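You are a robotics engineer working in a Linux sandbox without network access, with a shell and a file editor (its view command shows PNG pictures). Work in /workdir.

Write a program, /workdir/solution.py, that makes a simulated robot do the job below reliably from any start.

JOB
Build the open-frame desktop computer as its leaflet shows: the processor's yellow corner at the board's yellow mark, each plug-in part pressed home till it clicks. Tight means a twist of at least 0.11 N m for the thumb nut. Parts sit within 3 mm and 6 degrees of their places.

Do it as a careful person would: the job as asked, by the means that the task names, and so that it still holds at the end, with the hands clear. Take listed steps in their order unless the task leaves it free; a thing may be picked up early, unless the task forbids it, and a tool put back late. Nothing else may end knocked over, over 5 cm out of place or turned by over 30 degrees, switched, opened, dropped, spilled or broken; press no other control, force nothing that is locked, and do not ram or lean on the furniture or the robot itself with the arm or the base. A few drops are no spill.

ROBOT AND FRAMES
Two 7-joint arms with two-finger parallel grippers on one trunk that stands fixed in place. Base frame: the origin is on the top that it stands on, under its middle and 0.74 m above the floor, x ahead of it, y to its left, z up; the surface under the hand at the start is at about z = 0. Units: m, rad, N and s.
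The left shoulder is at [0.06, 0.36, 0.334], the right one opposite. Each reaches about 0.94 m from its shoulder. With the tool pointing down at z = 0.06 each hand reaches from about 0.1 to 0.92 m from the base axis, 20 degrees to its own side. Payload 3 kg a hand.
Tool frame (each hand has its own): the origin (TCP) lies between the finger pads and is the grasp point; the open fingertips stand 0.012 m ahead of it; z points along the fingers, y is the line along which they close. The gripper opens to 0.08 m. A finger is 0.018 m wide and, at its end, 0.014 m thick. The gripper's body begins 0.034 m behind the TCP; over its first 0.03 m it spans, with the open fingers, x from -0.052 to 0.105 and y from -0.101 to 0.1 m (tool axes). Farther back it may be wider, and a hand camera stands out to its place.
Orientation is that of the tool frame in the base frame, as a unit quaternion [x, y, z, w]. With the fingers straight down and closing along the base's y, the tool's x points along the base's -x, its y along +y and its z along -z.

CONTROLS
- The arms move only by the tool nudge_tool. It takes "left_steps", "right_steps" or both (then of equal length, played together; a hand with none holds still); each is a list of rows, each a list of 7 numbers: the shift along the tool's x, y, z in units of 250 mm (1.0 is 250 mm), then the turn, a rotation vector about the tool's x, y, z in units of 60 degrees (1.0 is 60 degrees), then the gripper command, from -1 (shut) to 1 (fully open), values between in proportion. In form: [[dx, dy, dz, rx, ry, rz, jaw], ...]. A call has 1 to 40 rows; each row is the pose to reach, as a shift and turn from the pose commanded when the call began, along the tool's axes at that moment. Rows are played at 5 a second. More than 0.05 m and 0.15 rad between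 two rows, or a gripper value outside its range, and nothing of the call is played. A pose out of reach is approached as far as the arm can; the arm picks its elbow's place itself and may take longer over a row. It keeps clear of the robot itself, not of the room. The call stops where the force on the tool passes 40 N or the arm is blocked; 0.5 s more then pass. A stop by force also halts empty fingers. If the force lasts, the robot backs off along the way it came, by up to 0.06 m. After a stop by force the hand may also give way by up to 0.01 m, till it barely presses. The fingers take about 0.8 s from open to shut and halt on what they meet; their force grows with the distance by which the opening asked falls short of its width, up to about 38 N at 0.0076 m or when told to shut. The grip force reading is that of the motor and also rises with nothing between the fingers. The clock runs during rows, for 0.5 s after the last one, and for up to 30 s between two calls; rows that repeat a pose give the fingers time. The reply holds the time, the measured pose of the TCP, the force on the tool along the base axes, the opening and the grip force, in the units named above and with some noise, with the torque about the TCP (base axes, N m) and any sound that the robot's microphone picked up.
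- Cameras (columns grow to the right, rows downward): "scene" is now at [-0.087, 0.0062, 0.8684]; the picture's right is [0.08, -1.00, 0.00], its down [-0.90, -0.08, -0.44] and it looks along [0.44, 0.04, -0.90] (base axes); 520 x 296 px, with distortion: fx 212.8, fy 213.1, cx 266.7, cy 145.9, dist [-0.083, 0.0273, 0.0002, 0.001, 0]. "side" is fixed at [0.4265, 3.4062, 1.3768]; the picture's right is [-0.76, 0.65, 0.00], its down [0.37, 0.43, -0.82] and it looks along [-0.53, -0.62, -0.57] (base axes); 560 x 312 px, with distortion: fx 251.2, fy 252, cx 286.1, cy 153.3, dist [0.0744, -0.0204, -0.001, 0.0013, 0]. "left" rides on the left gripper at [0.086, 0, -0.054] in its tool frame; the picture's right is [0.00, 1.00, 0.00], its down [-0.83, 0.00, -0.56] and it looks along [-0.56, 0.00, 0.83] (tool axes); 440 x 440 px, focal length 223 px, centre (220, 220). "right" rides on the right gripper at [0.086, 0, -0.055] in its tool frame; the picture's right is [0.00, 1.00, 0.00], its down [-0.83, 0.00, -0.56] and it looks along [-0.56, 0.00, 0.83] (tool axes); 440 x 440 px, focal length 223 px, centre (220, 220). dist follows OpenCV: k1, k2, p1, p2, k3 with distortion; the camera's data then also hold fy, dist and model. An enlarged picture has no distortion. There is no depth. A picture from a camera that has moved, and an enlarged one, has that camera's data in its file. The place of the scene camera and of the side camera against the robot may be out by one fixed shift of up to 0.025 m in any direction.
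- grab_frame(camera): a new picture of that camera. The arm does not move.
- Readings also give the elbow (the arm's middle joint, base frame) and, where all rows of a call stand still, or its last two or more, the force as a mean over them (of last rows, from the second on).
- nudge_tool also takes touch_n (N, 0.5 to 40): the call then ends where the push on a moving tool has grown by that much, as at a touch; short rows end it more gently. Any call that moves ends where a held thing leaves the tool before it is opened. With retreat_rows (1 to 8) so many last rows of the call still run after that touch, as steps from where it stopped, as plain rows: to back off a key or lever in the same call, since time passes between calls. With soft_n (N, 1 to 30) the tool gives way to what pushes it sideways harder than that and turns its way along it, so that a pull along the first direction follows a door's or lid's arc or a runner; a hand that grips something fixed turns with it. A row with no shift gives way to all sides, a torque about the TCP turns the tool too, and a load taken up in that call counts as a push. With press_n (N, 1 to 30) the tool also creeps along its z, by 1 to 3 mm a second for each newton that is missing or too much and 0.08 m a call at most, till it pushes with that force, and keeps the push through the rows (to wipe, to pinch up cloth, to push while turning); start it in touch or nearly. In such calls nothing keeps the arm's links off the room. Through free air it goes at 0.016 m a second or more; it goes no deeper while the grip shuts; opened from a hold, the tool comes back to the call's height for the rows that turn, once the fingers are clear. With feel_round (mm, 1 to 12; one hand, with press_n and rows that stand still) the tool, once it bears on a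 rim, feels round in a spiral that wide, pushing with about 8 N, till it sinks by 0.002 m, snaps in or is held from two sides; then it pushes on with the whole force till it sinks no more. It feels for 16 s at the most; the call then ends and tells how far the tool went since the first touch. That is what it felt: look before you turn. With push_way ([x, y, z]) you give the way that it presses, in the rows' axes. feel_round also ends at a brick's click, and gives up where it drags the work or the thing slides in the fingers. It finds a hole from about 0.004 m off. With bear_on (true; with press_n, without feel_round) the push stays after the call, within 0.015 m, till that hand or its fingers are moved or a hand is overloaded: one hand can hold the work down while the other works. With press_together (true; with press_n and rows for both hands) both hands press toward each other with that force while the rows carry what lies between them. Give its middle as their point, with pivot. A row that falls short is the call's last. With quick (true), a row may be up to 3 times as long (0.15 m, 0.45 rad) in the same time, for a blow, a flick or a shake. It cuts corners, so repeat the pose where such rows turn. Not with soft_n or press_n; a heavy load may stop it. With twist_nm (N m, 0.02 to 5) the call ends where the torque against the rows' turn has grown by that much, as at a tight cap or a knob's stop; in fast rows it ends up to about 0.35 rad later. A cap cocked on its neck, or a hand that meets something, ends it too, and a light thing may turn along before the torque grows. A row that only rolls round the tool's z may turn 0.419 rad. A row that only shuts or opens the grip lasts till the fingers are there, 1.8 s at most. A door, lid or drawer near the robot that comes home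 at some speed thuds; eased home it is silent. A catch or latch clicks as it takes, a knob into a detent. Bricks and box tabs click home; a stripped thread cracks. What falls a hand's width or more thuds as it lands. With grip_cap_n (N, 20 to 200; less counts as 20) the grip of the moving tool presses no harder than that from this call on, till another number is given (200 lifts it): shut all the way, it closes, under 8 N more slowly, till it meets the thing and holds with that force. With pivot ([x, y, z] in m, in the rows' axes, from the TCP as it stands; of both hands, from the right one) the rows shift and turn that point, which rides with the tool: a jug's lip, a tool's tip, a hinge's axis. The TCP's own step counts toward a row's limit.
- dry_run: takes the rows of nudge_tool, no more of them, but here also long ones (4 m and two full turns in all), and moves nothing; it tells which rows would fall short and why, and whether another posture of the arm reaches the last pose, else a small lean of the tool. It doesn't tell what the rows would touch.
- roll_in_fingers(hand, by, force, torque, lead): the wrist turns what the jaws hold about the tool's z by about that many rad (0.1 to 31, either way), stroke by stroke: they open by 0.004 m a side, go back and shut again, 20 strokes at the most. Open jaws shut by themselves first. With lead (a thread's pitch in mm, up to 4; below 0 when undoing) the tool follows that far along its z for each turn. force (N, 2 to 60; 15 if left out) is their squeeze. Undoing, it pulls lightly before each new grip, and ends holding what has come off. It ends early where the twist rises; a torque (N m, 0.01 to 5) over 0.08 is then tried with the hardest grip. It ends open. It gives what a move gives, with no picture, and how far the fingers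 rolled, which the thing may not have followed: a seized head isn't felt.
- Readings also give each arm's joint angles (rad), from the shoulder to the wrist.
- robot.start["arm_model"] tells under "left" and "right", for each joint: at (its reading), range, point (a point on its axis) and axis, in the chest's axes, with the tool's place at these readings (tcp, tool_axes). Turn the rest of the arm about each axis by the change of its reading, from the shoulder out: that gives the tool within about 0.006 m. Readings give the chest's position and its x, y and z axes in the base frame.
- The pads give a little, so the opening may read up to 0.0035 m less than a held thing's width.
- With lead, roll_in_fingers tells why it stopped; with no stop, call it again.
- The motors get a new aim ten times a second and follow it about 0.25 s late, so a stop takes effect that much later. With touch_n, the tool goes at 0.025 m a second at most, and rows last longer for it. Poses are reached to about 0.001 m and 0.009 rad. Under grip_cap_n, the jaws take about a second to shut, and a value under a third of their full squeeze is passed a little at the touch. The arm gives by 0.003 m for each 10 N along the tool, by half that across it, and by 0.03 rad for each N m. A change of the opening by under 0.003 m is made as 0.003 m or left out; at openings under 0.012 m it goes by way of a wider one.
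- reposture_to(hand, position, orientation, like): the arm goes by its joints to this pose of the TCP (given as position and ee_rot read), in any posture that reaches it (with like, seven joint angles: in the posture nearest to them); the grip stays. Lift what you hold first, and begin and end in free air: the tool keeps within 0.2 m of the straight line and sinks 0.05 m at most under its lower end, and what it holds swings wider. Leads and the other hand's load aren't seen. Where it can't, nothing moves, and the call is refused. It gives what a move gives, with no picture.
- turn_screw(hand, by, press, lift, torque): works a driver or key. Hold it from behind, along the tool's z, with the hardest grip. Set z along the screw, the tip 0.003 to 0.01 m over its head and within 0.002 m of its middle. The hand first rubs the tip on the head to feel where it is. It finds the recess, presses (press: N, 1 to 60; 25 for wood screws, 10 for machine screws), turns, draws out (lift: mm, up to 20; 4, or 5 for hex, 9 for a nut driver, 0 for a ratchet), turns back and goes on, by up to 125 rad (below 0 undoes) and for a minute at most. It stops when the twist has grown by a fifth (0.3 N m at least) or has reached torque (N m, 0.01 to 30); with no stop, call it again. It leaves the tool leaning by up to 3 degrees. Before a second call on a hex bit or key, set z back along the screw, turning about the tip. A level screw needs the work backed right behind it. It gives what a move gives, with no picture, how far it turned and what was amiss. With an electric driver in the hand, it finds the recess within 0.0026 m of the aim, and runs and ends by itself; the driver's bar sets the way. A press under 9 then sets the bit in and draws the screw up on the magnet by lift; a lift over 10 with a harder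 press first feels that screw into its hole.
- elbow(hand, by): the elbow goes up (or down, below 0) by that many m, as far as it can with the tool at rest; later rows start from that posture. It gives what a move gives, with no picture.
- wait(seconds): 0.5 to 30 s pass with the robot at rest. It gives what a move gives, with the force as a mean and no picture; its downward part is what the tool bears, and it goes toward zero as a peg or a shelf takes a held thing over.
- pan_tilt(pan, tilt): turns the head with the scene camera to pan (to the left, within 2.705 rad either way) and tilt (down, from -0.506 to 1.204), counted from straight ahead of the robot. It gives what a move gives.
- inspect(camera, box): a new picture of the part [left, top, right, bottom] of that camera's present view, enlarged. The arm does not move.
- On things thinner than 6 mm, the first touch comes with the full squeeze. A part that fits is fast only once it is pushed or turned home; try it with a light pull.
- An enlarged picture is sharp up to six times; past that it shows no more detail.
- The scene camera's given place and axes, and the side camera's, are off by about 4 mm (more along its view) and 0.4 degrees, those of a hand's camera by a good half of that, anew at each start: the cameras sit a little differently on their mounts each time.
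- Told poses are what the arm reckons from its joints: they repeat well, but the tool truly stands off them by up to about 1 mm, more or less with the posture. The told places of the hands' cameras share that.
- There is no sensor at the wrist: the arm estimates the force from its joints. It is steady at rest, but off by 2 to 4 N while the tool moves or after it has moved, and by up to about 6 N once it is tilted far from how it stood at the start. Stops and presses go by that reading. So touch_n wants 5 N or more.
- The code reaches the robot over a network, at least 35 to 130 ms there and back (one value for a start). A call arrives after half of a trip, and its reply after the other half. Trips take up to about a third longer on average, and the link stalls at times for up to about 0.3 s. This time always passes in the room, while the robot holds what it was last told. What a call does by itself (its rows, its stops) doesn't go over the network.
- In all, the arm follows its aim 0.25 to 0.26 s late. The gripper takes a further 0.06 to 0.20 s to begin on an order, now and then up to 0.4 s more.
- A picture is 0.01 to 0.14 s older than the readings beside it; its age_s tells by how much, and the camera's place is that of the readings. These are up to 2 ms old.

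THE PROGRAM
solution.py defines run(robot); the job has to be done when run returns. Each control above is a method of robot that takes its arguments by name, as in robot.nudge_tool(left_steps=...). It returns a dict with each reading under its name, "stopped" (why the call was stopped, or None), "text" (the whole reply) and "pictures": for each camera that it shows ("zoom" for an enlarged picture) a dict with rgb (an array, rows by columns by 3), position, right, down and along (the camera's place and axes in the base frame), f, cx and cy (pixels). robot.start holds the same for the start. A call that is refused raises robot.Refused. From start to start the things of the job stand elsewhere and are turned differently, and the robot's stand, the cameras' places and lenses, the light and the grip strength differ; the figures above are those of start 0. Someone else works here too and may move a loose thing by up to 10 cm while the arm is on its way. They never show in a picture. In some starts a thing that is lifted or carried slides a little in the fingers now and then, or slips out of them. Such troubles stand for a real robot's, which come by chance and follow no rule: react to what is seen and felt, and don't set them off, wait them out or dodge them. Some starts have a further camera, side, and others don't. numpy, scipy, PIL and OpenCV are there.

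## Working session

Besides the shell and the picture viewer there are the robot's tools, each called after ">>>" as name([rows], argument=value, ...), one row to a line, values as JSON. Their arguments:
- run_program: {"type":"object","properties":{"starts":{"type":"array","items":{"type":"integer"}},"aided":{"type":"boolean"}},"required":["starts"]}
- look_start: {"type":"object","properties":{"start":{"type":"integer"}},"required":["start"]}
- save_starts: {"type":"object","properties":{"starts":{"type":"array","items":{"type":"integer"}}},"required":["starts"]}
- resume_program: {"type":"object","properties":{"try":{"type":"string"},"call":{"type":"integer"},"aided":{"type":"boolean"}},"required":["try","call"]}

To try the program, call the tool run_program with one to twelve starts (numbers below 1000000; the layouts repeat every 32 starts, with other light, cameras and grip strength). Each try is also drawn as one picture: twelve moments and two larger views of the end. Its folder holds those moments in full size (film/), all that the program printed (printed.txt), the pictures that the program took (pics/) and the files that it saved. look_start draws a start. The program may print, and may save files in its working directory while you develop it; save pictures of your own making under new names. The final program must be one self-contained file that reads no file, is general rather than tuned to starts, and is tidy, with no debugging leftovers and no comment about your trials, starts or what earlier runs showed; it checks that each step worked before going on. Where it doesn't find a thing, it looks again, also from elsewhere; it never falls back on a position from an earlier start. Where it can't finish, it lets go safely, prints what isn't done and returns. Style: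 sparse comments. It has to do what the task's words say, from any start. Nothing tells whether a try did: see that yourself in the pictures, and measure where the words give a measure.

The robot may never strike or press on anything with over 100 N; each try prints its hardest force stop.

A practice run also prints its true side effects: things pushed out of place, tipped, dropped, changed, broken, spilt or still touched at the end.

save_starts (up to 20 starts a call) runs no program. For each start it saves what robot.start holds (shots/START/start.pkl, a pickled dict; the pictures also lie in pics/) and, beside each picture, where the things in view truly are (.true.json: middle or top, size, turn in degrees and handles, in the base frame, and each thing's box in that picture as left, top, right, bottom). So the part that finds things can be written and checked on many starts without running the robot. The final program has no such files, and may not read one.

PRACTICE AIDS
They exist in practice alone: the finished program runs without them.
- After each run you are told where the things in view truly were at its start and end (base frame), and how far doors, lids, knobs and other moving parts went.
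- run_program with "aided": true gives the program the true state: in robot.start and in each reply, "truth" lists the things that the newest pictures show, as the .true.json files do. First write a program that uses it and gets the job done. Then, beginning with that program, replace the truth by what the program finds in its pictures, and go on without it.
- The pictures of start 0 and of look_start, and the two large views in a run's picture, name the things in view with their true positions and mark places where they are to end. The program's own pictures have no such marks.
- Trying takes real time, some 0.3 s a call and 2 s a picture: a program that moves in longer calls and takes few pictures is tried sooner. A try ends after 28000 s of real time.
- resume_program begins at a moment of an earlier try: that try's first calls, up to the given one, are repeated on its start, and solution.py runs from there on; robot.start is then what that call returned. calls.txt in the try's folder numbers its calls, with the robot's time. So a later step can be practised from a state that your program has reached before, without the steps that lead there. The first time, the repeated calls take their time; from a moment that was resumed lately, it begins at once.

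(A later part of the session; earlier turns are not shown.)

```bash
cd /workdir && sed -n 1,360p dev/p7_job.py
```

```text
# ---------------------------------------------------------------- the job

# Where else to try, along and across the hand, when a part rests on the rim of its seat.
ASIDE = [(0, 0), (1.3, 0), (-1.3, 0), (0, 1.2), (0, -1.2), (2.6, 0), (-2.6, 0)]


def leaning(thing, angle, heading):
    """The thing's pose tipped by that angle, its lowest point staying level."""
    axis = pose(rz=heading)[:3, 1]
    T = pose(*thing.middle) @ twist(np.r_[0, 0, 0, angle * axis]) @ pose(*-thing.middle) @ thing.T
    return shifted(T, z=thing.points[:, 2].min() - apply(T, thing.part.shape.points)[:, 2].min())


class Stroke:
    """One turn of the hand round a nut, from the roll `low` to `high`."""

    def __init__(self, tool, hold, low, high):
        self.hold, self.low, self.high, self.span = hold, low, high, high - low
        self.worth = min(self.span, 54) - max(0, 40 - self.span) - 1.5 * abs(hold[0]) - abs(hold[1]) / 3
        angles = np.linspace(low, high, int(self.span / (8.4 if any(hold) else 23.5)) + 2)
        self.poses = [tool @ pose(rz=angle) @ nut_hold(*hold) for angle in angles]

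    def turn(self, arm, sink=0.0, **options):
        """Grips, turns while it sinks by `sink`, lets go and turns back; tells whether the turn got to its end."""
        arm.move(shifted(self.poses[0], z=0.4 * sink))
        arm.open_to(0)
        heights = sink * np.linspace(0.4, -0.6, len(self.poses))
        arrived = arm.move(*[shifted(T, z=z) for T, z in zip(self.poses, heights)][1:], **options)
        arm.open_to(NUT_OPENING)
        arm.move(*(T for T in self.poses[-2::-1] if gap(T, self.poses[0])[1] <= gap(arm.aim, self.poses[0])[1]))
        return arrived

    def repeat(self, arm, angle):
        """Turns by at least that angle, and tells by how much."""
        rows = [(T, 0) for T in self.poses + self.poses[-1:]] + [(T, NUT_OPENING) for T in self.poses[::-1] + self.poses[:1]]
        count = 40 // len(rows)
        calls = int(np.ceil(angle / (count * self.span)))
        for _ in range(calls):
            if not arm.play(rows * count):
                arm.open_to(NUT_OPENING)
                arm.move(self.poses[0])
        return calls * count * self.span


class Job:
    def __init__(self, robot):
        self.robot, self.bench, self.seats, self.doubts = robot, Bench(robot), [], []
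        self.at_hand, self.missing, self.moves = None, None, 0

    def list_seats(self):
        frame, board = self.bench.frame, self.bench.board
        self.seats = [
            *(Seat(SPACER, frame, (x, y, 12), 26) for x, y in STUDS), Seat(BOARD, frame, (0, 0, 29), 12.2),
            *(Seat(NUT, board, (x, y, 0), 9.2) for x, y in STUDS),
            Seat(DRIVE, board, (-14, -47, 3), 4.3, 2.8), Seat(PROCESSOR, board, (-10, 12, 3), 2.9, 3.2),
            Seat(STICK, board, (4, 73, 2.5), 9.5), Seat(WIRELESS, board, (-36, 73, 1.5), 5.5),
            Seat(SINK, board, (-10, 12, 7.3), 7), Seat(FAN, board, (-10, 12, 41.8), 5.6),
            Seat(MEMORY, board, (35, 4, 2), 5.4, 3.8), Seat(MEMORY, board, (56, 4, 2), 5.4, 3.8),
            Seat(BUTTON, board, (76, -46, 1.5), 7.5), Seat(POWER, board, (77, 4, 2), 10), Seat(CARD, board, (-11, -71, 2.5), 9)]

    def build(self):
        while self.seats:
            self.fill(self.seats[0])
            checkpoint(self, len(self.seats) - 1, self.seats.pop(0))  #dbg
            continue  #dbg
            del self.seats[0]

    def fill(self, seat):
        bench, troubles = self.bench, 0
        bench.refused, bench.barren, self.moves = [], [], 0
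        for _ in range(14):
            try:
                self.recover()
                loose = [thing for thing in bench.things if thing.part is seat.part and not thing.fitted]
                self.at_hand = thing = min(loose, key=lambda t: gap(t.T, seat.T)[0]) if loose else bench.seek(seat.part)
                if self.fell_in(thing, seat) or self.set_in(self.take(thing, seat), seat):
                    return self.note_fitted(thing, seat)
            except Lost:
                self.write_off(seat)
            except Trouble as trouble:  #dbg
                log('TROUBLE', trouble)  #dbg
                troubles += 1  #dbg
                if troubles > 2:  #dbg
                    raise  #dbg
                bench.refused = []  #dbg
                if not any(arm.held for arm in bench.arms):  #dbg
                    self.write_off(seat)  #dbg
            except Trouble:
                troubles += 1
                if troubles > 2:
                    raise
                bench.refused = []
                if not any(arm.held for arm in bench.arms):
                    self.write_off(seat)
        raise Trouble(f'the {seat.part.name} would not go in')

    def write_off(self, seat):
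        """Forgets where the part at hand is, and notes where to look for it."""
        lost = self.at_hand
        if lost in self.bench.things and not lost.fitted:
            log('LOST', lost.part.name, show(lost.T))  #dbg
            self.bench.things.remove(lost)
            hints = [lost.T]
            if isinstance(lost.on, Arm):
                hints = [T for T in (lost.origin, seat.T) if norm((lost.T - T)[:2, 3]) < 12 and T[2, 3] > 6]
            elif lost.doubtful:
                self.bench.barren.append(lost.middle)
            self.missing = lost.part, lost.middle, hints

    def recover(self):
        for arm in self.bench.arms:
            if arm.held:
                self.put_down(arm)
        if self.missing:
            for arm in self.bench.arms:
                arm.rise()
            self.bench.seek(*self.missing)
            self.missing = None

    def note_fitted(self, thing, seat):
        thing.put(seat.T, seat.base)
        thing.fitted = True
        if seat.part is BOARD:
            thing.put(thing.T, None)
            self.bench.board = thing
            self.bench.frame.put(self.bench.frame.T, thing)
            for other in self.seats[1:]:
                other.base = thing

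    def fell_in(self, thing, seat):
        """A part that has dropped into its seat needs no more than a press."""
        clicks = self.bench.clicks
        for T in equals(seat.part, seat.T):
            off = untwist(inv(T) @ thing.T)
            if thing.part is SPACER and norm(thing.middle - apply(T, SPACER.shape.middle)) < 4 and abs(thing.T[2, 2]) > 0.98:
                return True
            if thing.part is not NUT and np.abs(off[:2]).max() < 1.6 and off[2] < seat.mouth - 0.8 and norm(off[3:]) < 4:
                seat.local = inv(seat.base.T) @ T
                thing.put(T, None)
                if seat.clicks:
                    self.press(thing)
                return self.bench.clicks > clicks or not seat.clicks
        return False

    # ---- looking closely

    def viewpoint(self, arm, tool, height):
        """Goes to a place above and beside the pose that is `height` short of the tool's."""
        self.bench.use(arm)
        q = arm.posture(tool, arm.space(hands=False), False)[1]
        if q is None:
            return False
        space, options = arm.space(), []
        for k, (x, y) in enumerate([(-60, 0), (-35, 40), (-35, -40), (0, 50), (0, -50), (45, 0), (0, 0)]):
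            free, above, angles = arm.lifted(tool @ pose(x, y, -height), q, space, 20, -tool[:3, 2])
            options.append((min(free, 15) - k / 2, above, angles))
            if free > 14:
                break
        free, above, q = max(options, key=lambda option: option[0])
        return np.isfinite(free) and arm.go(above, q)

    def come_near(self, arm, goal):
        return arm.glide(goal @ pose(z=min(0.0, (inv(goal) @ arm.aim)[2, 3])), goal)

    def locate(self, thing, views, reach, leans=(), spins=1):
        """Corrects the pose of a part from pictures; it may have tipped by any of `leans`."""
        part, shape, middle = thing.part, thing.part.shape, thing.middle
        self.bench.dress(views, thing)
        spin = 0 if part.turns == 0 and abs(thing.T[2, 2]) > 0.9 else min(4.0, 150 / part.radius)
        axes, shifts = pose(*middle), grid((reach, reach, 1.5), 1.5)

        def best(poses, loose):
            guesses = [turned(T, middle, rz=k * spin) for T in poses for k in (range(-spins, spins + 1) if spin else (0,))]
            free = (3, 3, 3, 4, 4, spin) if loose else (3, 3, 1, 0.3, 0.3, spin)
            return search(shape, guesses, views, shifts, free, 'table', 1.5, axes, 3 + 3 * loose)

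        askew = np.abs(thing.T[2, :3]).max() < 0.999 and (part.turns or abs(thing.T[2, 2]) > 0.04)
        fit = best([thing.T], askew)
        if leans and fit.score < 0.75:
            tipped = best([leaning(thing, angle, heading) for angle in leans for heading in range(0, 360, 45)], True)
            log('  tipped', tipped.score, show(tipped.T), 'plain', fit.score)  #dbg
            fit = tipped if tipped.score > fit.score + 0.1 else fit
        if part in (PROCESSOR, BUTTON) and thing.on is None:
            fits = [fit] + [search(shape, [fit.T @ turn], views, grid((3, 3, 0), 1.5), (3, 3, 1, 0.3, 0.3, 2), 'table', 1.5, axes)
                            for turn in part.rivals]
            log('  rivals', [(round(f.score, 2), round(off_colour(shape, f.T, views), 2)) for f in fits])  #dbg
            fit = max(fits, key=lambda option: option.score - off_colour(shape, option.T, views) + 0.02 * (option is fit))
        log('locate', part.name, fit.score, round(off_colour(shape, fit.T, views), 2), show(fit.T), 'moved', untwist(inv(axes) @ fit.T @ inv(thing.T) @ axes))  #dbg
        dump('loc', self.robot, views, shape, thing.T, fit.T)  #dbg
        if fit.score > 0.35:
            thing.put(fit.T, thing.on)
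        return fit.score > 0.35

    def regard(self, arm):
        """Corrects the pose of the held part, which may have slid down or swung in the fingers."""
        thing = arm.held
        views = self.bench.dress([arm.frame_on(np.vstack([thing.points, thing.points + 6 * DOWN]), 5)], thing)
        shape, T, long = thing.part.shape, thing.T, thing.part.radius > 35
        tilt = min(0.5, (thing.part.radius / 60) ** 2)
        fit = refine(shape, T, views, (0.6, 0.4, 0.3, tilt, tilt, tilt), 'any', arm.T)
        down = unit(DOWN - DOWN @ arm.T[:3, 1] * arm.T[:3, 1])
        slides = np.outer(np.arange(-1, max(1.0, self.depth(arm)), 0.5), down)
        for swings, shifts, free in [(range(-8, 9, 2) if long else [0], slides, (0.4, 0.4, 2, tilt, 2 if long else tilt, tilt)),
                                     (range(-42, 43, 3), grid((12, 0, 12), 1) @ arm.T[:3, :3].T, (2, 0.4, 2, tilt, 3, tilt))]:
            slid = search(shape, [arm.T @ pose(ry=angle) @ thing.local for angle in swings], views, shifts, free, 'any', 1, arm.T, 6)
            log('regard', thing.part.name, fit.score, untwist(inv(arm.T) @ fit.T @ inv(thing.local))[[0, 1, 2, 4]], slid.score, untwist(inv(arm.T) @ slid.T @ inv(thing.local))[[0, 1, 2, 4]], 'SLID' * int(slid.score > fit.score + 0.1))  #dbg
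            fit = slid if slid.score > fit.score + 0.1 else fit
            if fit.score > 0.35:
                break
        dump('held', self.robot, views, shape, T, fit.T)  #dbg
        if fit.score < 0.28:
            self.put_down(arm)
        thing.put(fit.T, arm)

    def depth(self, arm):
        """How far the fingertips reach past the held part's near face."""
        part, local = arm.held.part, arm.held.local
        line = apply(inv(local), [(x, 0, z) for z in np.arange(-22, 12, 0.5) for x in (-7, 0, 7)])
        within = ((line > part.body[:, 0]) & (line < part.body[:, 1])).all(1)
        return 34 - within.argmax() // 3 * 0.5 if within.any() else 0.0

    # ---- taking

    def plan(self, thing, seat, attempt):
        """Direct, by way of the other hand, or first to a roomier place, whichever is easiest."""
        planner = Planner(self.bench, thing)
        plan, least = planner.direct(seat), planner.least(seat, *self.bench.arms)
        if plan.cost > least + 8:
            plan = min(plan, planner.relayed(seat), key=lambda option: option.cost)
        excess = plan.cost - least - 5.5 * (plan.second is not None)
        allowed = 5 + 6 * self.moves + 8 * (thing.on is not None) - 3 * max(0, attempt - 2)
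        if excess > allowed:
            rough = planner.rough()
            log('excess', excess, allowed, 'rough', rough.cost)  #dbg
            plan = rough if rough.cost + allowed - 3 < excess else plan
        return plan

    def take(self, thing, seat):
        self.at_hand = thing
        for attempt in range(9):
            plan = self.plan(thing, seat, attempt)
            if plan.arm is None:
                break
            arm, grip = plan.arm, plan.grip
            log('plan', thing.part.name, plan.cost, arm.side, 'grip', show(grip.T), 'depth', grip.depth, 'open', plan.opening, show(plan.tool), plan.second and show(plan.second.T))  #dbg
            thing.put(plan.tool @ inv(grip.T), thing.on)
            if self.grasp(arm, thing, grip, plan.opening):
                arm.move(shifted(arm.aim, z=30), touch_n=25)
                arm.rise()
                if grip.rough:
                    self.moves += 1
                    self.put_down(arm)
                self.regard(arm)
                return arm if plan.second is None else self.hand_over(arm, seat)
        if seat is self.seats[0] and not thing.doubtful:
            self.make_room(thing)
        raise Trouble(f'no grip on the {thing.part.name}')

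    def make_room(self, thing):
        """Lays aside the loose part that keeps the hand from the thing."""
        loose = [other for other in self.bench.things if other is not thing and other.part.body is not None and not other.fitted]
        loose.sort(key=lambda other: other.part.shape.distance(apply(inv(other.T), thing.points)).min())
        self.bench.refused = []
        for other in loose[:3]:
            if Planner(self.bench, thing, without=[other]).rough().arm:
                log('MAKE ROOM', other.part.name)  #dbg
                self.put_down(self.take(other, next(seat for seat in self.seats[::-1] if seat.part is other.part)), thing)

    def examine(self, arm, thing, grip, opening):
        """Looks at the thing and its neighbours from two places; tells whether the grip still suits."""
        planned, back = thing.T @ grip.T, grip.depth + 18
        leans = (7, 14, 21) if thing.part in (PROCESSOR, CARD) and thing.on is None else ()
        views = [arm.frame_on(thing.points, 14)]
        if not (self.locate(thing, views, 9, leans) or self.locate(thing, views, 12, (), 4)):
            if thing.on is self.bench.holder and self.bench.find_base(thing.on) > 4:
                return False
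            raise Lost
        thing.doubtful = False
        for other in self.bench.things:
            if (other is not thing and other.on is None and other.part is not FOOTING and other.part is not REST
                    and clearance(hand_shape(round(opening)), planned, [(other.part.shape, other.T)]) < 5 and other.part.radius < 100):
                self.locate(other, [arm.frame_on(other.points, 10)], 4.5)
        tool = thing.T @ grip.T
        if not near(tool, planned, 20, 14):
            return False
        if not self.come_near(arm, tool @ pose(z=-back)):
            self.bench.refused.append((arm, tool))
            return False
        if not self.locate(thing, views + [arm.frame_on(thing.points, 8)], 3):
            raise Lost
        tool = thing.T @ grip.T
        log('room', room_for(tool, opening, self.bench.standing(thing)))  #dbg
        if thing.on is arm.other and between(arm.other.grip, grip) < -1:
            return False
        return near(tool, planned, 20, 14) and room_for(tool, opening, self.bench.standing(thing)) > -0.3

    def grasp(self, arm, thing, grip, opening):
        arm.open_to(max(opening, 50))
        if self.viewpoint(arm, thing.T @ grip.T, grip.depth + 18):
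            if not self.examine(arm, thing, grip, opening):
                return False
            tool = thing.T @ grip.T
            arm.open_to(opening)
            arm.move(tool @ pose(z=-grip.depth - 6), tool, step=4, touch_n=7)
            if near(arm.T, tool, np.clip(0.3 * grip.depth, 1.5, 3.5), 2):
                self.ease(arm)
                arm.open_to(0)
                log('width', arm.width, 'for', grip.width, 'N', arm.squeeze, untwist(inv(tool) @ arm.T)[:3])  #dbg
                if (-0.6 * grip.width if grip.rough else -3.5) < arm.width - grip.width < 1.5:
                    self.attach(arm, thing, grip)
                    return True
                if arm.width < 0.7 and thing.on is not arm.other:
                    self.bench.refused.append((arm, tool))
                    arm.open_to(opening)
                    arm.move(arm.aim @ pose(z=-grip.depth - 18), step=8)
                    raise Lost
                arm.open_to(opening)
            log('MISSED', untwist(inv(tool) @ arm.T))  #dbg
            arm.move(arm.aim @ pose(z=-grip.depth - 18), step=8)
        self.bench.refused.append((arm, thing.T @ grip.T))
        return False

    def attach(self, arm, thing, grip):
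        """The pads centre the part and square it."""
        off = untwist(inv(arm.T) @ thing.T @ grip.T) * (1, 0, 1, 0, thing.part.radius > 15, 0)
        thing.origin, arm.attitude = (thing.origin, arm.home) if thing.on is arm.other else (thing.T, arm.aim)
        thing.local, thing.on = twist(off) @ inv(grip.T), arm
        if grip.rough:
            thing.local = shifted(thing.local, y=-apply(thing.local, thing.part.body.mean(1))[1])

    def hand_over(self, giver, seat):
        thing, taker = giver.held, giver.other
        seconds = Planner(self.bench, thing).seconds(seat, taker)
        for attempt in range(4):
            cost, grip = min(((cost + tightness(between(giver.grip, second) + 0.7), second) for cost, second in seconds),
                             key=lambda pair: pair[0], default=(np.inf, None))
            taker.park()
            before, meetings = thing.local, self.meetings(giver, grip) if np.isfinite(cost) else []
            if not meetings:
                break
            T, q = meetings[attempt % len(meetings)]
            if not giver.go(T @ inv(before), q):
                continue
            self.regard(giver)
            if near(before, thing.local, 15, 10) and between(giver.grip, grip) > -0.7 and self.grasp(taker, thing, grip, grip.width + 10):
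                giver.open_to(loosened(giver.width + 2))
                giver.move(giver.aim @ pose(z=-40), step=8)
                giver.glide(giver.aim @ pose(z=-70))
                giver.park()
                self.regard(taker)
                return taker
        taker.park()
        self.put_down(giver)

    def meetings(self, giver, grip):
        """Poses of the held part at which the other hand can take it, with the giver's joint angles."""
        thing, taker = giver.held, giver.other
        turns = Rotation.random(4000, random_state=0).as_matrix()
        liking = sum(turns @ G[:3, 2] @ unit(np.array([0.3, -np.sign(arm.home[1, 3]), -1]))
                     for arm, G in ((giver, inv(thing.local)), (taker, grip.T)))
```

```bash
cd /workdir && sed -n 361,720p dev/p7_job.py
```

```text
        options = []
        for k, i in enumerate(np.argsort(-liking)[:240:8]):
            T = pose(380 + 60 * (k % 2), 0, 220 + 60 * (k % 3))
            T[:3, :3] = turns[i]
            T = T @ pose(*-thing.part.shape.middle)
            cost, q = giver.posture(T @ inv(thing.local), giver.space(taker.q), True, False)
            if q is not None:
                options.append((cost + taker.posture(T @ grip.T, taker.space(q, False), False, False)[0], T, q))
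        options.sort(key=lambda option: option[0])
        log('meetings', np.array([o[0] for o in options]))  #dbg
        return [(T, q) for cost, T, q in options[:3] if np.isfinite(cost)]

    def put_down(self, arm, away=None):
        """Lays the held part on a free patch of the bench, to be found anew; if it can, as it was picked up."""
        thing, bench = arm.held, self.bench
        log('PUT DOWN', thing.part.name)  #dbg
        bench.use(arm)
        spots = np.r_[300.0, 0, 10] + grid((260, 500, 0), 20)
        free = np.min([box_distance(spots, *b) for b in bench.boxes() + bench.room] + [ball_distance(spots, STAND) - 100], 0)
        stretch = np.maximum(0, np.abs(norm(spots[:, None, :2] - SHOULDERS, axis=-1) - 490) - 150).sum(1)
        liking = np.minimum(free - thing.part.radius, 70) - norm(spots[:, :2] - arm.T[:2, 3], axis=1) / 20 - stretch / 6
        if away:
            liking += np.minimum(0, norm(spots - away.middle, axis=1) - thing.part.radius - 130)
        opening = min(80, arm.width + 30)
        for attitude in arm.attitude, arm.home:
            tools = (self.laying(arm, attitude, spot, opening) for spot in spots[np.argsort(-liking)[:120:4]])
            for tool in itertools.islice((tool for tool in tools if tool is not None), 4):
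                if arm.go(shifted(tool, z=70)):
                    arm.move(shifted(tool, z=20), step=8, touch_n=10)
                    arm.move(shifted(tool, z=-12), step=3, touch_n=6)
                    arm.open_to(opening)
                    thing.put(thing.T, None)
                    arm.move(shifted(arm.aim, z=50), step=10)
                    raise Lost
        raise Trouble(f'no place to lay the {thing.part.name} down')

    def laying(self, arm, attitude, spot, opening):
        """The tool's best pose for laying the held part on that spot."""
        thing, options = arm.held, []
        planner, shape = Planner(self.bench, thing), thing.part.shape
        for turn in range(0, 360, 30):
            tool = pose(rz=turn) @ attitude
            tool[:3, 3] = spot * (1, 1, 0) - tool[:3, :3] @ apply(thing.local, shape.middle)
            tool[2, 3] -= apply(tool @ thing.local, shape.points)[:, 2].min()
            room = min(room_for(shifted(tool, z=8), opening, planner.things), clearance(shape, tool @ thing.local, planner.things))
            options.append((tightness(room - 4), None, tool))
        cost, _, tool = planner.easiest(arm, options)
        return tool if cost < 7 else None

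    # ---- setting

    def align(self, arm, seat, doubtful):
        """Brings the held part over its seat; gives the height at which the hand has to let go."""
        thing, base = arm.held, seat.base
        for _ in range(3):
            planner = Planner(self.bench, thing, 2.0)
            cost, rise, tool = planner.easiest(arm, planner.endings(arm.grip, seat))
            if tool is None or planner.refusals(arm, tool) and cost > planner.least(seat, arm.other) + 2:
                break
            seat.local = inv(base.T) @ tool @ thing.local
            points, before = apply(seat.T, thing.part.shape.points), thing.local
            if not self.viewpoint(arm, tool, seat.mouth + 24):
                self.bench.refused.append((arm, tool))
                continue
            views = [arm.frame_on(points, 45)]
            if not self.find_seat(seat, views):
                self.bench.find_base(base)
                continue
            self.regard(arm)
            if not self.come_near(arm, self.tool_at(arm, seat, seat.mouth + 16)):
                self.bench.refused.append((arm, tool))
                continue
            self.find_seat(seat, views + [arm.frame_on(points, 45)])
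            if thing.part in (SPACER, NUT):
                self.find_stud(arm, seat)
            self.regard(arm)
            if doubtful or thing.part in (MEMORY, CARD):
                self.side_look(arm, seat)
            if near(before, thing.local, 5, 3):
                log('rise', rise, 'depth', self.depth(arm))  #dbg
                return rise
        self.put_down(arm)

    def find_seat(self, seat, views):
        base = seat.base
        self.bench.dress(views, base)
        fit = search(base.part.shape, [base.T], views, grid((6, 6, 0), 1.5), (3, 3, 1, 0, 0, 1), 'table', 1.5, pose(*seat.T[:3, 3]))
        log('base', fit.score, (fit.T @ seat.local - seat.T)[:3, 3], show(fit.T)[[0, 1, 2, 5]])  #dbg
        dump('base', self.robot, views, base.part.shape, base.T, fit.T)  #dbg
        if fit.score > 0.25:
            base.put(fit.T, base.on)
        return fit.score > 0.25

    def side_look(self, arm, seat):
        """The other hand looks from the side how the held part stands over its seat."""
        other, thing, base, space, options = arm.other, arm.held, seat.base, arm.other.space(), []
        target = apply(seat.T, (0, 0, seat.mouth + 15))
        for side, aside, (far, high) in itertools.product((90, -90), (0, -25, 25), ((290, 170), (250, 130), (360, 220))):
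            heading = yaw_of(arm.T) + side + aside
            tool = hand_down(*apply(pose(*target, rz=heading), (far - 86, 0, high - 54)), heading + 180, -8)
            cost, q = other.posture(tool, space, True, False)
            options.append((cost + abs(aside) / 25, tool, q))
        cost, tool, q = min(options, key=lambda option: option[0])
        log('side look', cost, show(tool))  #dbg
        if q is None or not other.go(tool, q):
            return
        other.open_to(80)
        views = self.bench.dress([other.frame_on(np.vstack([thing.points, target - (0, 0, 30)]), 30)], base)
        fit = search(base.part.shape, [base.T], views, grid((4, 4, 0), 1), (2, 2, 1, 0, 0, 0.5), 'table', 1, pose(*target))
        dump('sideb', self.robot, views, base.part.shape, base.T, fit.T)  #dbg
        log('  base', fit.score, (fit.T @ seat.local - seat.T)[:3, 3])  #dbg
        if fit.score > 0.25:
            views[0].T = base.T @ inv(fit.T) @ views[0].T
            guesses = [arm.T @ pose(ry=angle) @ thing.local for angle in range(-6, 7, 2)]
            fit = search(thing.part.shape, guesses, self.bench.dress(views, thing), grid((5, 0, 5), 1) @ arm.T[:3, :3].T,
                         (2, 0.05, 2, 0.05, 2, 0.05), 'any', 1, arm.T)
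            dump('side', self.robot, views, thing.part.shape, thing.T, fit.T)  #dbg
            log('  part', fit.score, untwist(inv(arm.T) @ fit.T @ inv(thing.local))[[0, 1, 2, 4]])  #dbg
            if fit.score > 0.4:
                thing.put(fit.T, arm)

    def find_stud(self, arm, seat):
        tip = shifted(seat.T, z=seat.mouth - 9.2)
        views = self.bench.dress([arm.frame_on(apply(tip, STUD.shape.points), 8)], self.bench.frame)
        fit = search(STUD.shape, [tip], views, grid((2, 2, 0), 0.25), (1, 1, 0, 0, 0, 0), 'any', 0.25)
        log('stud', fit.score, (fit.T - tip)[:2, 3])  #dbg
        dump('stud', self.robot, views, STUD.shape, tip, fit.T)  #dbg
        if fit.score > 0.45:
            seat.local = seat.local @ inv(tip) @ fit.T

    def tool_at(self, arm, seat, rise):
        return shifted(seat.T, z=rise) @ inv(arm.held.local)

    def height(self, arm, seat):
        return arm.held.T[2, 3] - seat.T[2, 3]

    def set_in(self, arm, seat):
        """Sets the held part in and lets it go; tells whether it is home."""
        thing, clicks = arm.held, self.bench.clicks
        for attempt in range(4):
            rise = self.align(arm, seat, attempt > 0)
            if self.lower(arm, seat, rise, attempt > 1):
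                break
        else:
            self.put_down(arm)
        if seat.part is NUT:
            return self.screw_down(arm, seat)
        self.ease(arm, 2.0 * seat.clicks)
        arm.open_to(loosened(arm.width + 1))
        thing.put(seat.T, seat.base)
        arm.move(shifted(arm.aim, z=30), step=8)
        arm.rise()
        if self.bench.clicks > clicks:
            return True
        if rise and not self.sits(arm, thing, seat):
            return False
        if seat.clicks:
            self.press(thing)
        return self.bench.clicks > clicks or not seat.clicks

    def lower(self, arm, seat, rise, firm):
        """Lowers the held part to `rise` above its seat, or into it; feels about if it rests on the rim."""
        clicks = self.bench.clicks
        arm.move(self.tool_at(arm, seat, seat.mouth + 8), step=8)
        for x, y in ASIDE:
            def at(height):
                return self.tool_at(arm, seat, height) @ pose(x, y)
            arm.move(at(seat.mouth + 3), step=4, touch_n=10)
            rest, level, hard = arm.force[2], arm.moment, False
            if arm.balked or not arm.move(at(rise or -3.5), step=2, touch_n=7) and arm.balked and self.height(arm, seat) > seat.mouth - 2.5:
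                self.bench.refused.append((arm, at(0)))
                break
            log('lowered', x, y, untwist(inv(seat.T) @ arm.held.T)[:3], arm.force[2] - rest)  #dbg
            if rise:
                if self.height(arm, seat) < rise + 1.2:
                    return True
            elif not seat.clicks:
                if self.height(arm, seat) < (6.8 if seat.part is NUT else 3.5):
                    return True
            else:
                inside = self.height(arm, seat) < seat.mouth - 2.5
                self.push(arm, rest, 12, clicks, level)
                hard = firm or self.height(arm, seat) < seat.mouth - 2
                if hard:
                    self.push(arm, rest, 24 if inside else 32, clicks)
                log('pushed', untwist(inv(seat.T) @ arm.held.T)[:3])  #dbg
                if self.bench.clicks > clicks or inside:
                    return True
            arm.move(at(seat.mouth + 4), step=4)
            if hard:
                break
        arm.move(self.tool_at(arm, seat, seat.mouth + 20), step=8)
        return False

    def push(self, arm, rest, most, clicks, level=None):
        """Pushes down by steps until it clicks, the force has grown from `rest` by `most` or the moment has left `level`."""
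        for _ in range(20):
            log('push', arm.T[2, 3], arm.force[2] - rest, 0 if level is None else (arm.moment - level) @ arm.T[:3, 1])  #dbg
            lopsided = level is not None and abs((arm.moment - level) @ arm.T[:3, 1]) > 0.42
            if self.bench.clicks > clicks or arm.force[2] - rest > most or lopsided or not arm.move(shifted(arm.aim, z=-1.5), step=1):
                break

    def ease(self, arm, short=0.0):
        """Takes the push off the hand, all but `short` of the way that the arm has given."""
        arm.move(shifted(arm.aim, z=max(0.0, arm.T[2, 3] - arm.aim[2, 3] - short)))

    def sits(self, arm, thing, seat):
        """Looks from above whether a part that was let go lies within its seat."""
        arm.open_to(max(arm.jaw, 50))
        if not self.viewpoint(arm, arm.aim @ pose(z=(inv(arm.aim) @ thing.T)[2, 3] - thing.part.body[2, 1]), 30):
            return True
        views = [arm.frame_on(thing.points, 20)]
        self.find_seat(seat, views)
        if not self.locate(thing, views, 4.5):
            raise Lost
        off = untwist(inv(seat.T) @ thing.T)
        log('sits', off)  #dbg
        return np.abs(off[:2]).max() < 1.3 and abs(off[5]) < 3

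    def press(self, thing):
        """Presses on the part's top with shut fingers."""
        planner = Planner(self.bench, thing)
        top = apply(thing.T, (0, 0, thing.part.body[2, 1] + 12))
        tools = [hand_down(*top, yaw_of(thing.T) + yaw) for yaw in range(0, 360, 90)]
        options = [(tightness(room_for(tool, 0, planner.things)), None, tool) for tool in tools]
        (_, _, tool), arm = min(((planner.easiest(arm, options), arm) for arm in self.bench.arms),
                                key=lambda pair: pair[0][0] + 0.002 * gap(pair[1].T, thing.T)[0])
        if tool is not None and self.viewpoint(arm, tool, 25):
            arm.open_to(0)
            self.come_near(arm, shifted(tool, z=25))
            arm.move(shifted(tool, z=10), step=8)
            rest, clicks = arm.force[2], self.bench.clicks
            arm.move(shifted(tool, z=-3), step=2, touch_n=6)
            self.push(arm, rest, 33, clicks)
            log('pressed', arm.T[2, 3] - tool[2, 3], self.bench.clicks - clicks)  #dbg
            arm.move(shifted(tool, z=25), step=8)
            arm.rise()

    # ---- the thumb nuts

    def strokes_for(self, arm, tool, nut):
        """The longest stroke, and where that is short, also those that begin first and end last. In a short stroke the
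        fingers may slip on the nut's flats before it is tight."""
        planner, space, options = Planner(self.bench, nut), arm.space(), []
        least = min(0.0, space.clearance(arm.q, False)[0] - 3)

        def limit(way, lean):
            reached, q = 0, arm.q
            for angle in way * np.arange(15):
                (q,), (solved,) = arm.chain.solve(tool @ pose(rz=angle) @ nut_hold(0, lean), [q], rounds=8)
                if not solved or space.clearance(q, False)[0] < least:
                    break
                reached = angle
            return reached

        for lean in 0, -12, 12, -20, 20:
            limits = limit(-4, lean), limit(4, lean)
            for aside, start in itertools.product((0, -2, 2, -4, 4, -5, 5), (0, -6, 6)):
                low, high = np.clip(start + planner.arc(tool @ pose(rz=start), (aside, lean)), *limits)
                options += [Stroke(tool, (aside, lean), low, high)] * int(high - low >= 10)
            best = max(options, key=lambda stroke: stroke.worth, default=Stroke(tool, (0, 0), -5, 5))
            if best.worth > 48:
                break
        log('arc', [(s.hold, s.low, s.span) for s in [best] + ([min(options, key=lambda s: s.low - s.worth / 99), max(options, key=lambda s: s.high + s.worth / 99)] if options else [])], limits, show(tool))  #dbg
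        if best.span > 40 or not options:
            return [best]
        return [best, min(options, key=lambda s: s.low - s.worth / 99), max(options, key=lambda s: s.high + s.worth / 99)]

    def screw_down(self, arm, seat):
        """Turns the nut by strokes until it resists and comes down no farther; tells whether its thread took.
        A nut that slides right down the stud is the wrong way up."""
        nut, squeeze = arm.held, arm.squeeze
        stroke, *others = self.strokes_for(arm, screwing(arm.aim, seat), nut)
        self.ease(arm)
        arm.open_to(NUT_OPENING)
        nut.put(shifted(seat.T, z=4.3), seat.base)
        arm.move(stroke.poses[0])
        first, down, turned_by = self.nut_height(arm, nut), 0.0, 0.0
        if first < seat.T[2, 3] + 2:
            log('NUT UPSIDE DOWN', first - seat.T[2, 3])  #dbg
            nut.put(seat.T @ overturned(NUT), seat.base)
            turned_by = np.inf
        while down < 3.2 and turned_by < (3600 if down > 0.7 else 1200):
            if turned_by == 0 or down < 0.3 and turned_by > 400:
                for _ in range(int(200 / stroke.span) + 1):
                    stroke.turn(arm, 1.2)
            turned_by += stroke.repeat(arm, 150)
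            down = first - self.nut_height(arm, nut)
            log('strokes', turned_by, down)  #dbg
        if down > 0.7 and not any(self.tighten(arm, nut, stroke, squeeze) for _ in range(4)):
            self.doubts.append('a thumb nut did not come tight')
        for other in 2 * others:
            other.turn(arm)
        log('nut end', first - self.nut_height(arm, nut), first - seat.T[2, 3], 'N', squeeze, 't', self.robot.t)  #dbg
        arm.move(shifted(arm.aim, z=35), step=8)
        arm.rise()
        return down > 0.7

    def tighten(self, arm, nut, stroke, squeeze):
        """Turns until the nut resists, then on with the fingers slipping; tells whether it stood fast meanwhile."""
        stops = []
        while len(stops) * stroke.span < 700 and sum(stops[-5:]) < 3:
            stops.append(not stroke.turn(arm, twist_nm=0.007 * squeeze))
        before = self.nut_height(arm, nut)
        stroke.repeat(arm, 400)
        sunk = before - self.nut_height(arm, nut)
        log('tighten', ''.join('.X'[s] for s in stops), sunk)  #dbg
        return sum(stops[-5:]) >= 3 and sunk < 0.35

    def nut_height(self, arm, nut):
        views = self.bench.dress([arm.frame_on(nut.points, 10)], nut)
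        fit = search(NUT.shape, [nut.T], views, grid((0, 1, 5), 0.5) @ arm.T[:3, :3].T, (0.1, 1, 2, 0, 0, 0), 'any', 0.5, arm.T)
        log('  nut seen', fit.score, (fit.T - nut.T)[:3, 3])  #dbg
        return fit.T[2, 3]

    def withdraw(self):
        for arm in self.bench.arms:
            if arm.held:
                with contextlib.suppress(Lost, Trouble):
                    self.put_down(arm)
                if arm.held and arm.width < 0.7:
                    self.bench.things.remove(arm.held)
        for arm in self.bench.arms:
            with contextlib.suppress(Lost, Trouble):
                arm.park()


def run(robot):
    job = Job(robot)
    try:
        job.bench.overview()
        job.bench.survey()
        job.list_seats()
        job.build()
    except (Trouble, robot.Refused) as trouble:
        undone = ', '.join(seat.part.name for seat in job.seats) or 'every step'
        print(f'Stopped: {trouble}. Not done: {undone}.')
    for doubt in job.doubts:
        print(f'Not done: {doubt}.')
    job.withdraw()
```

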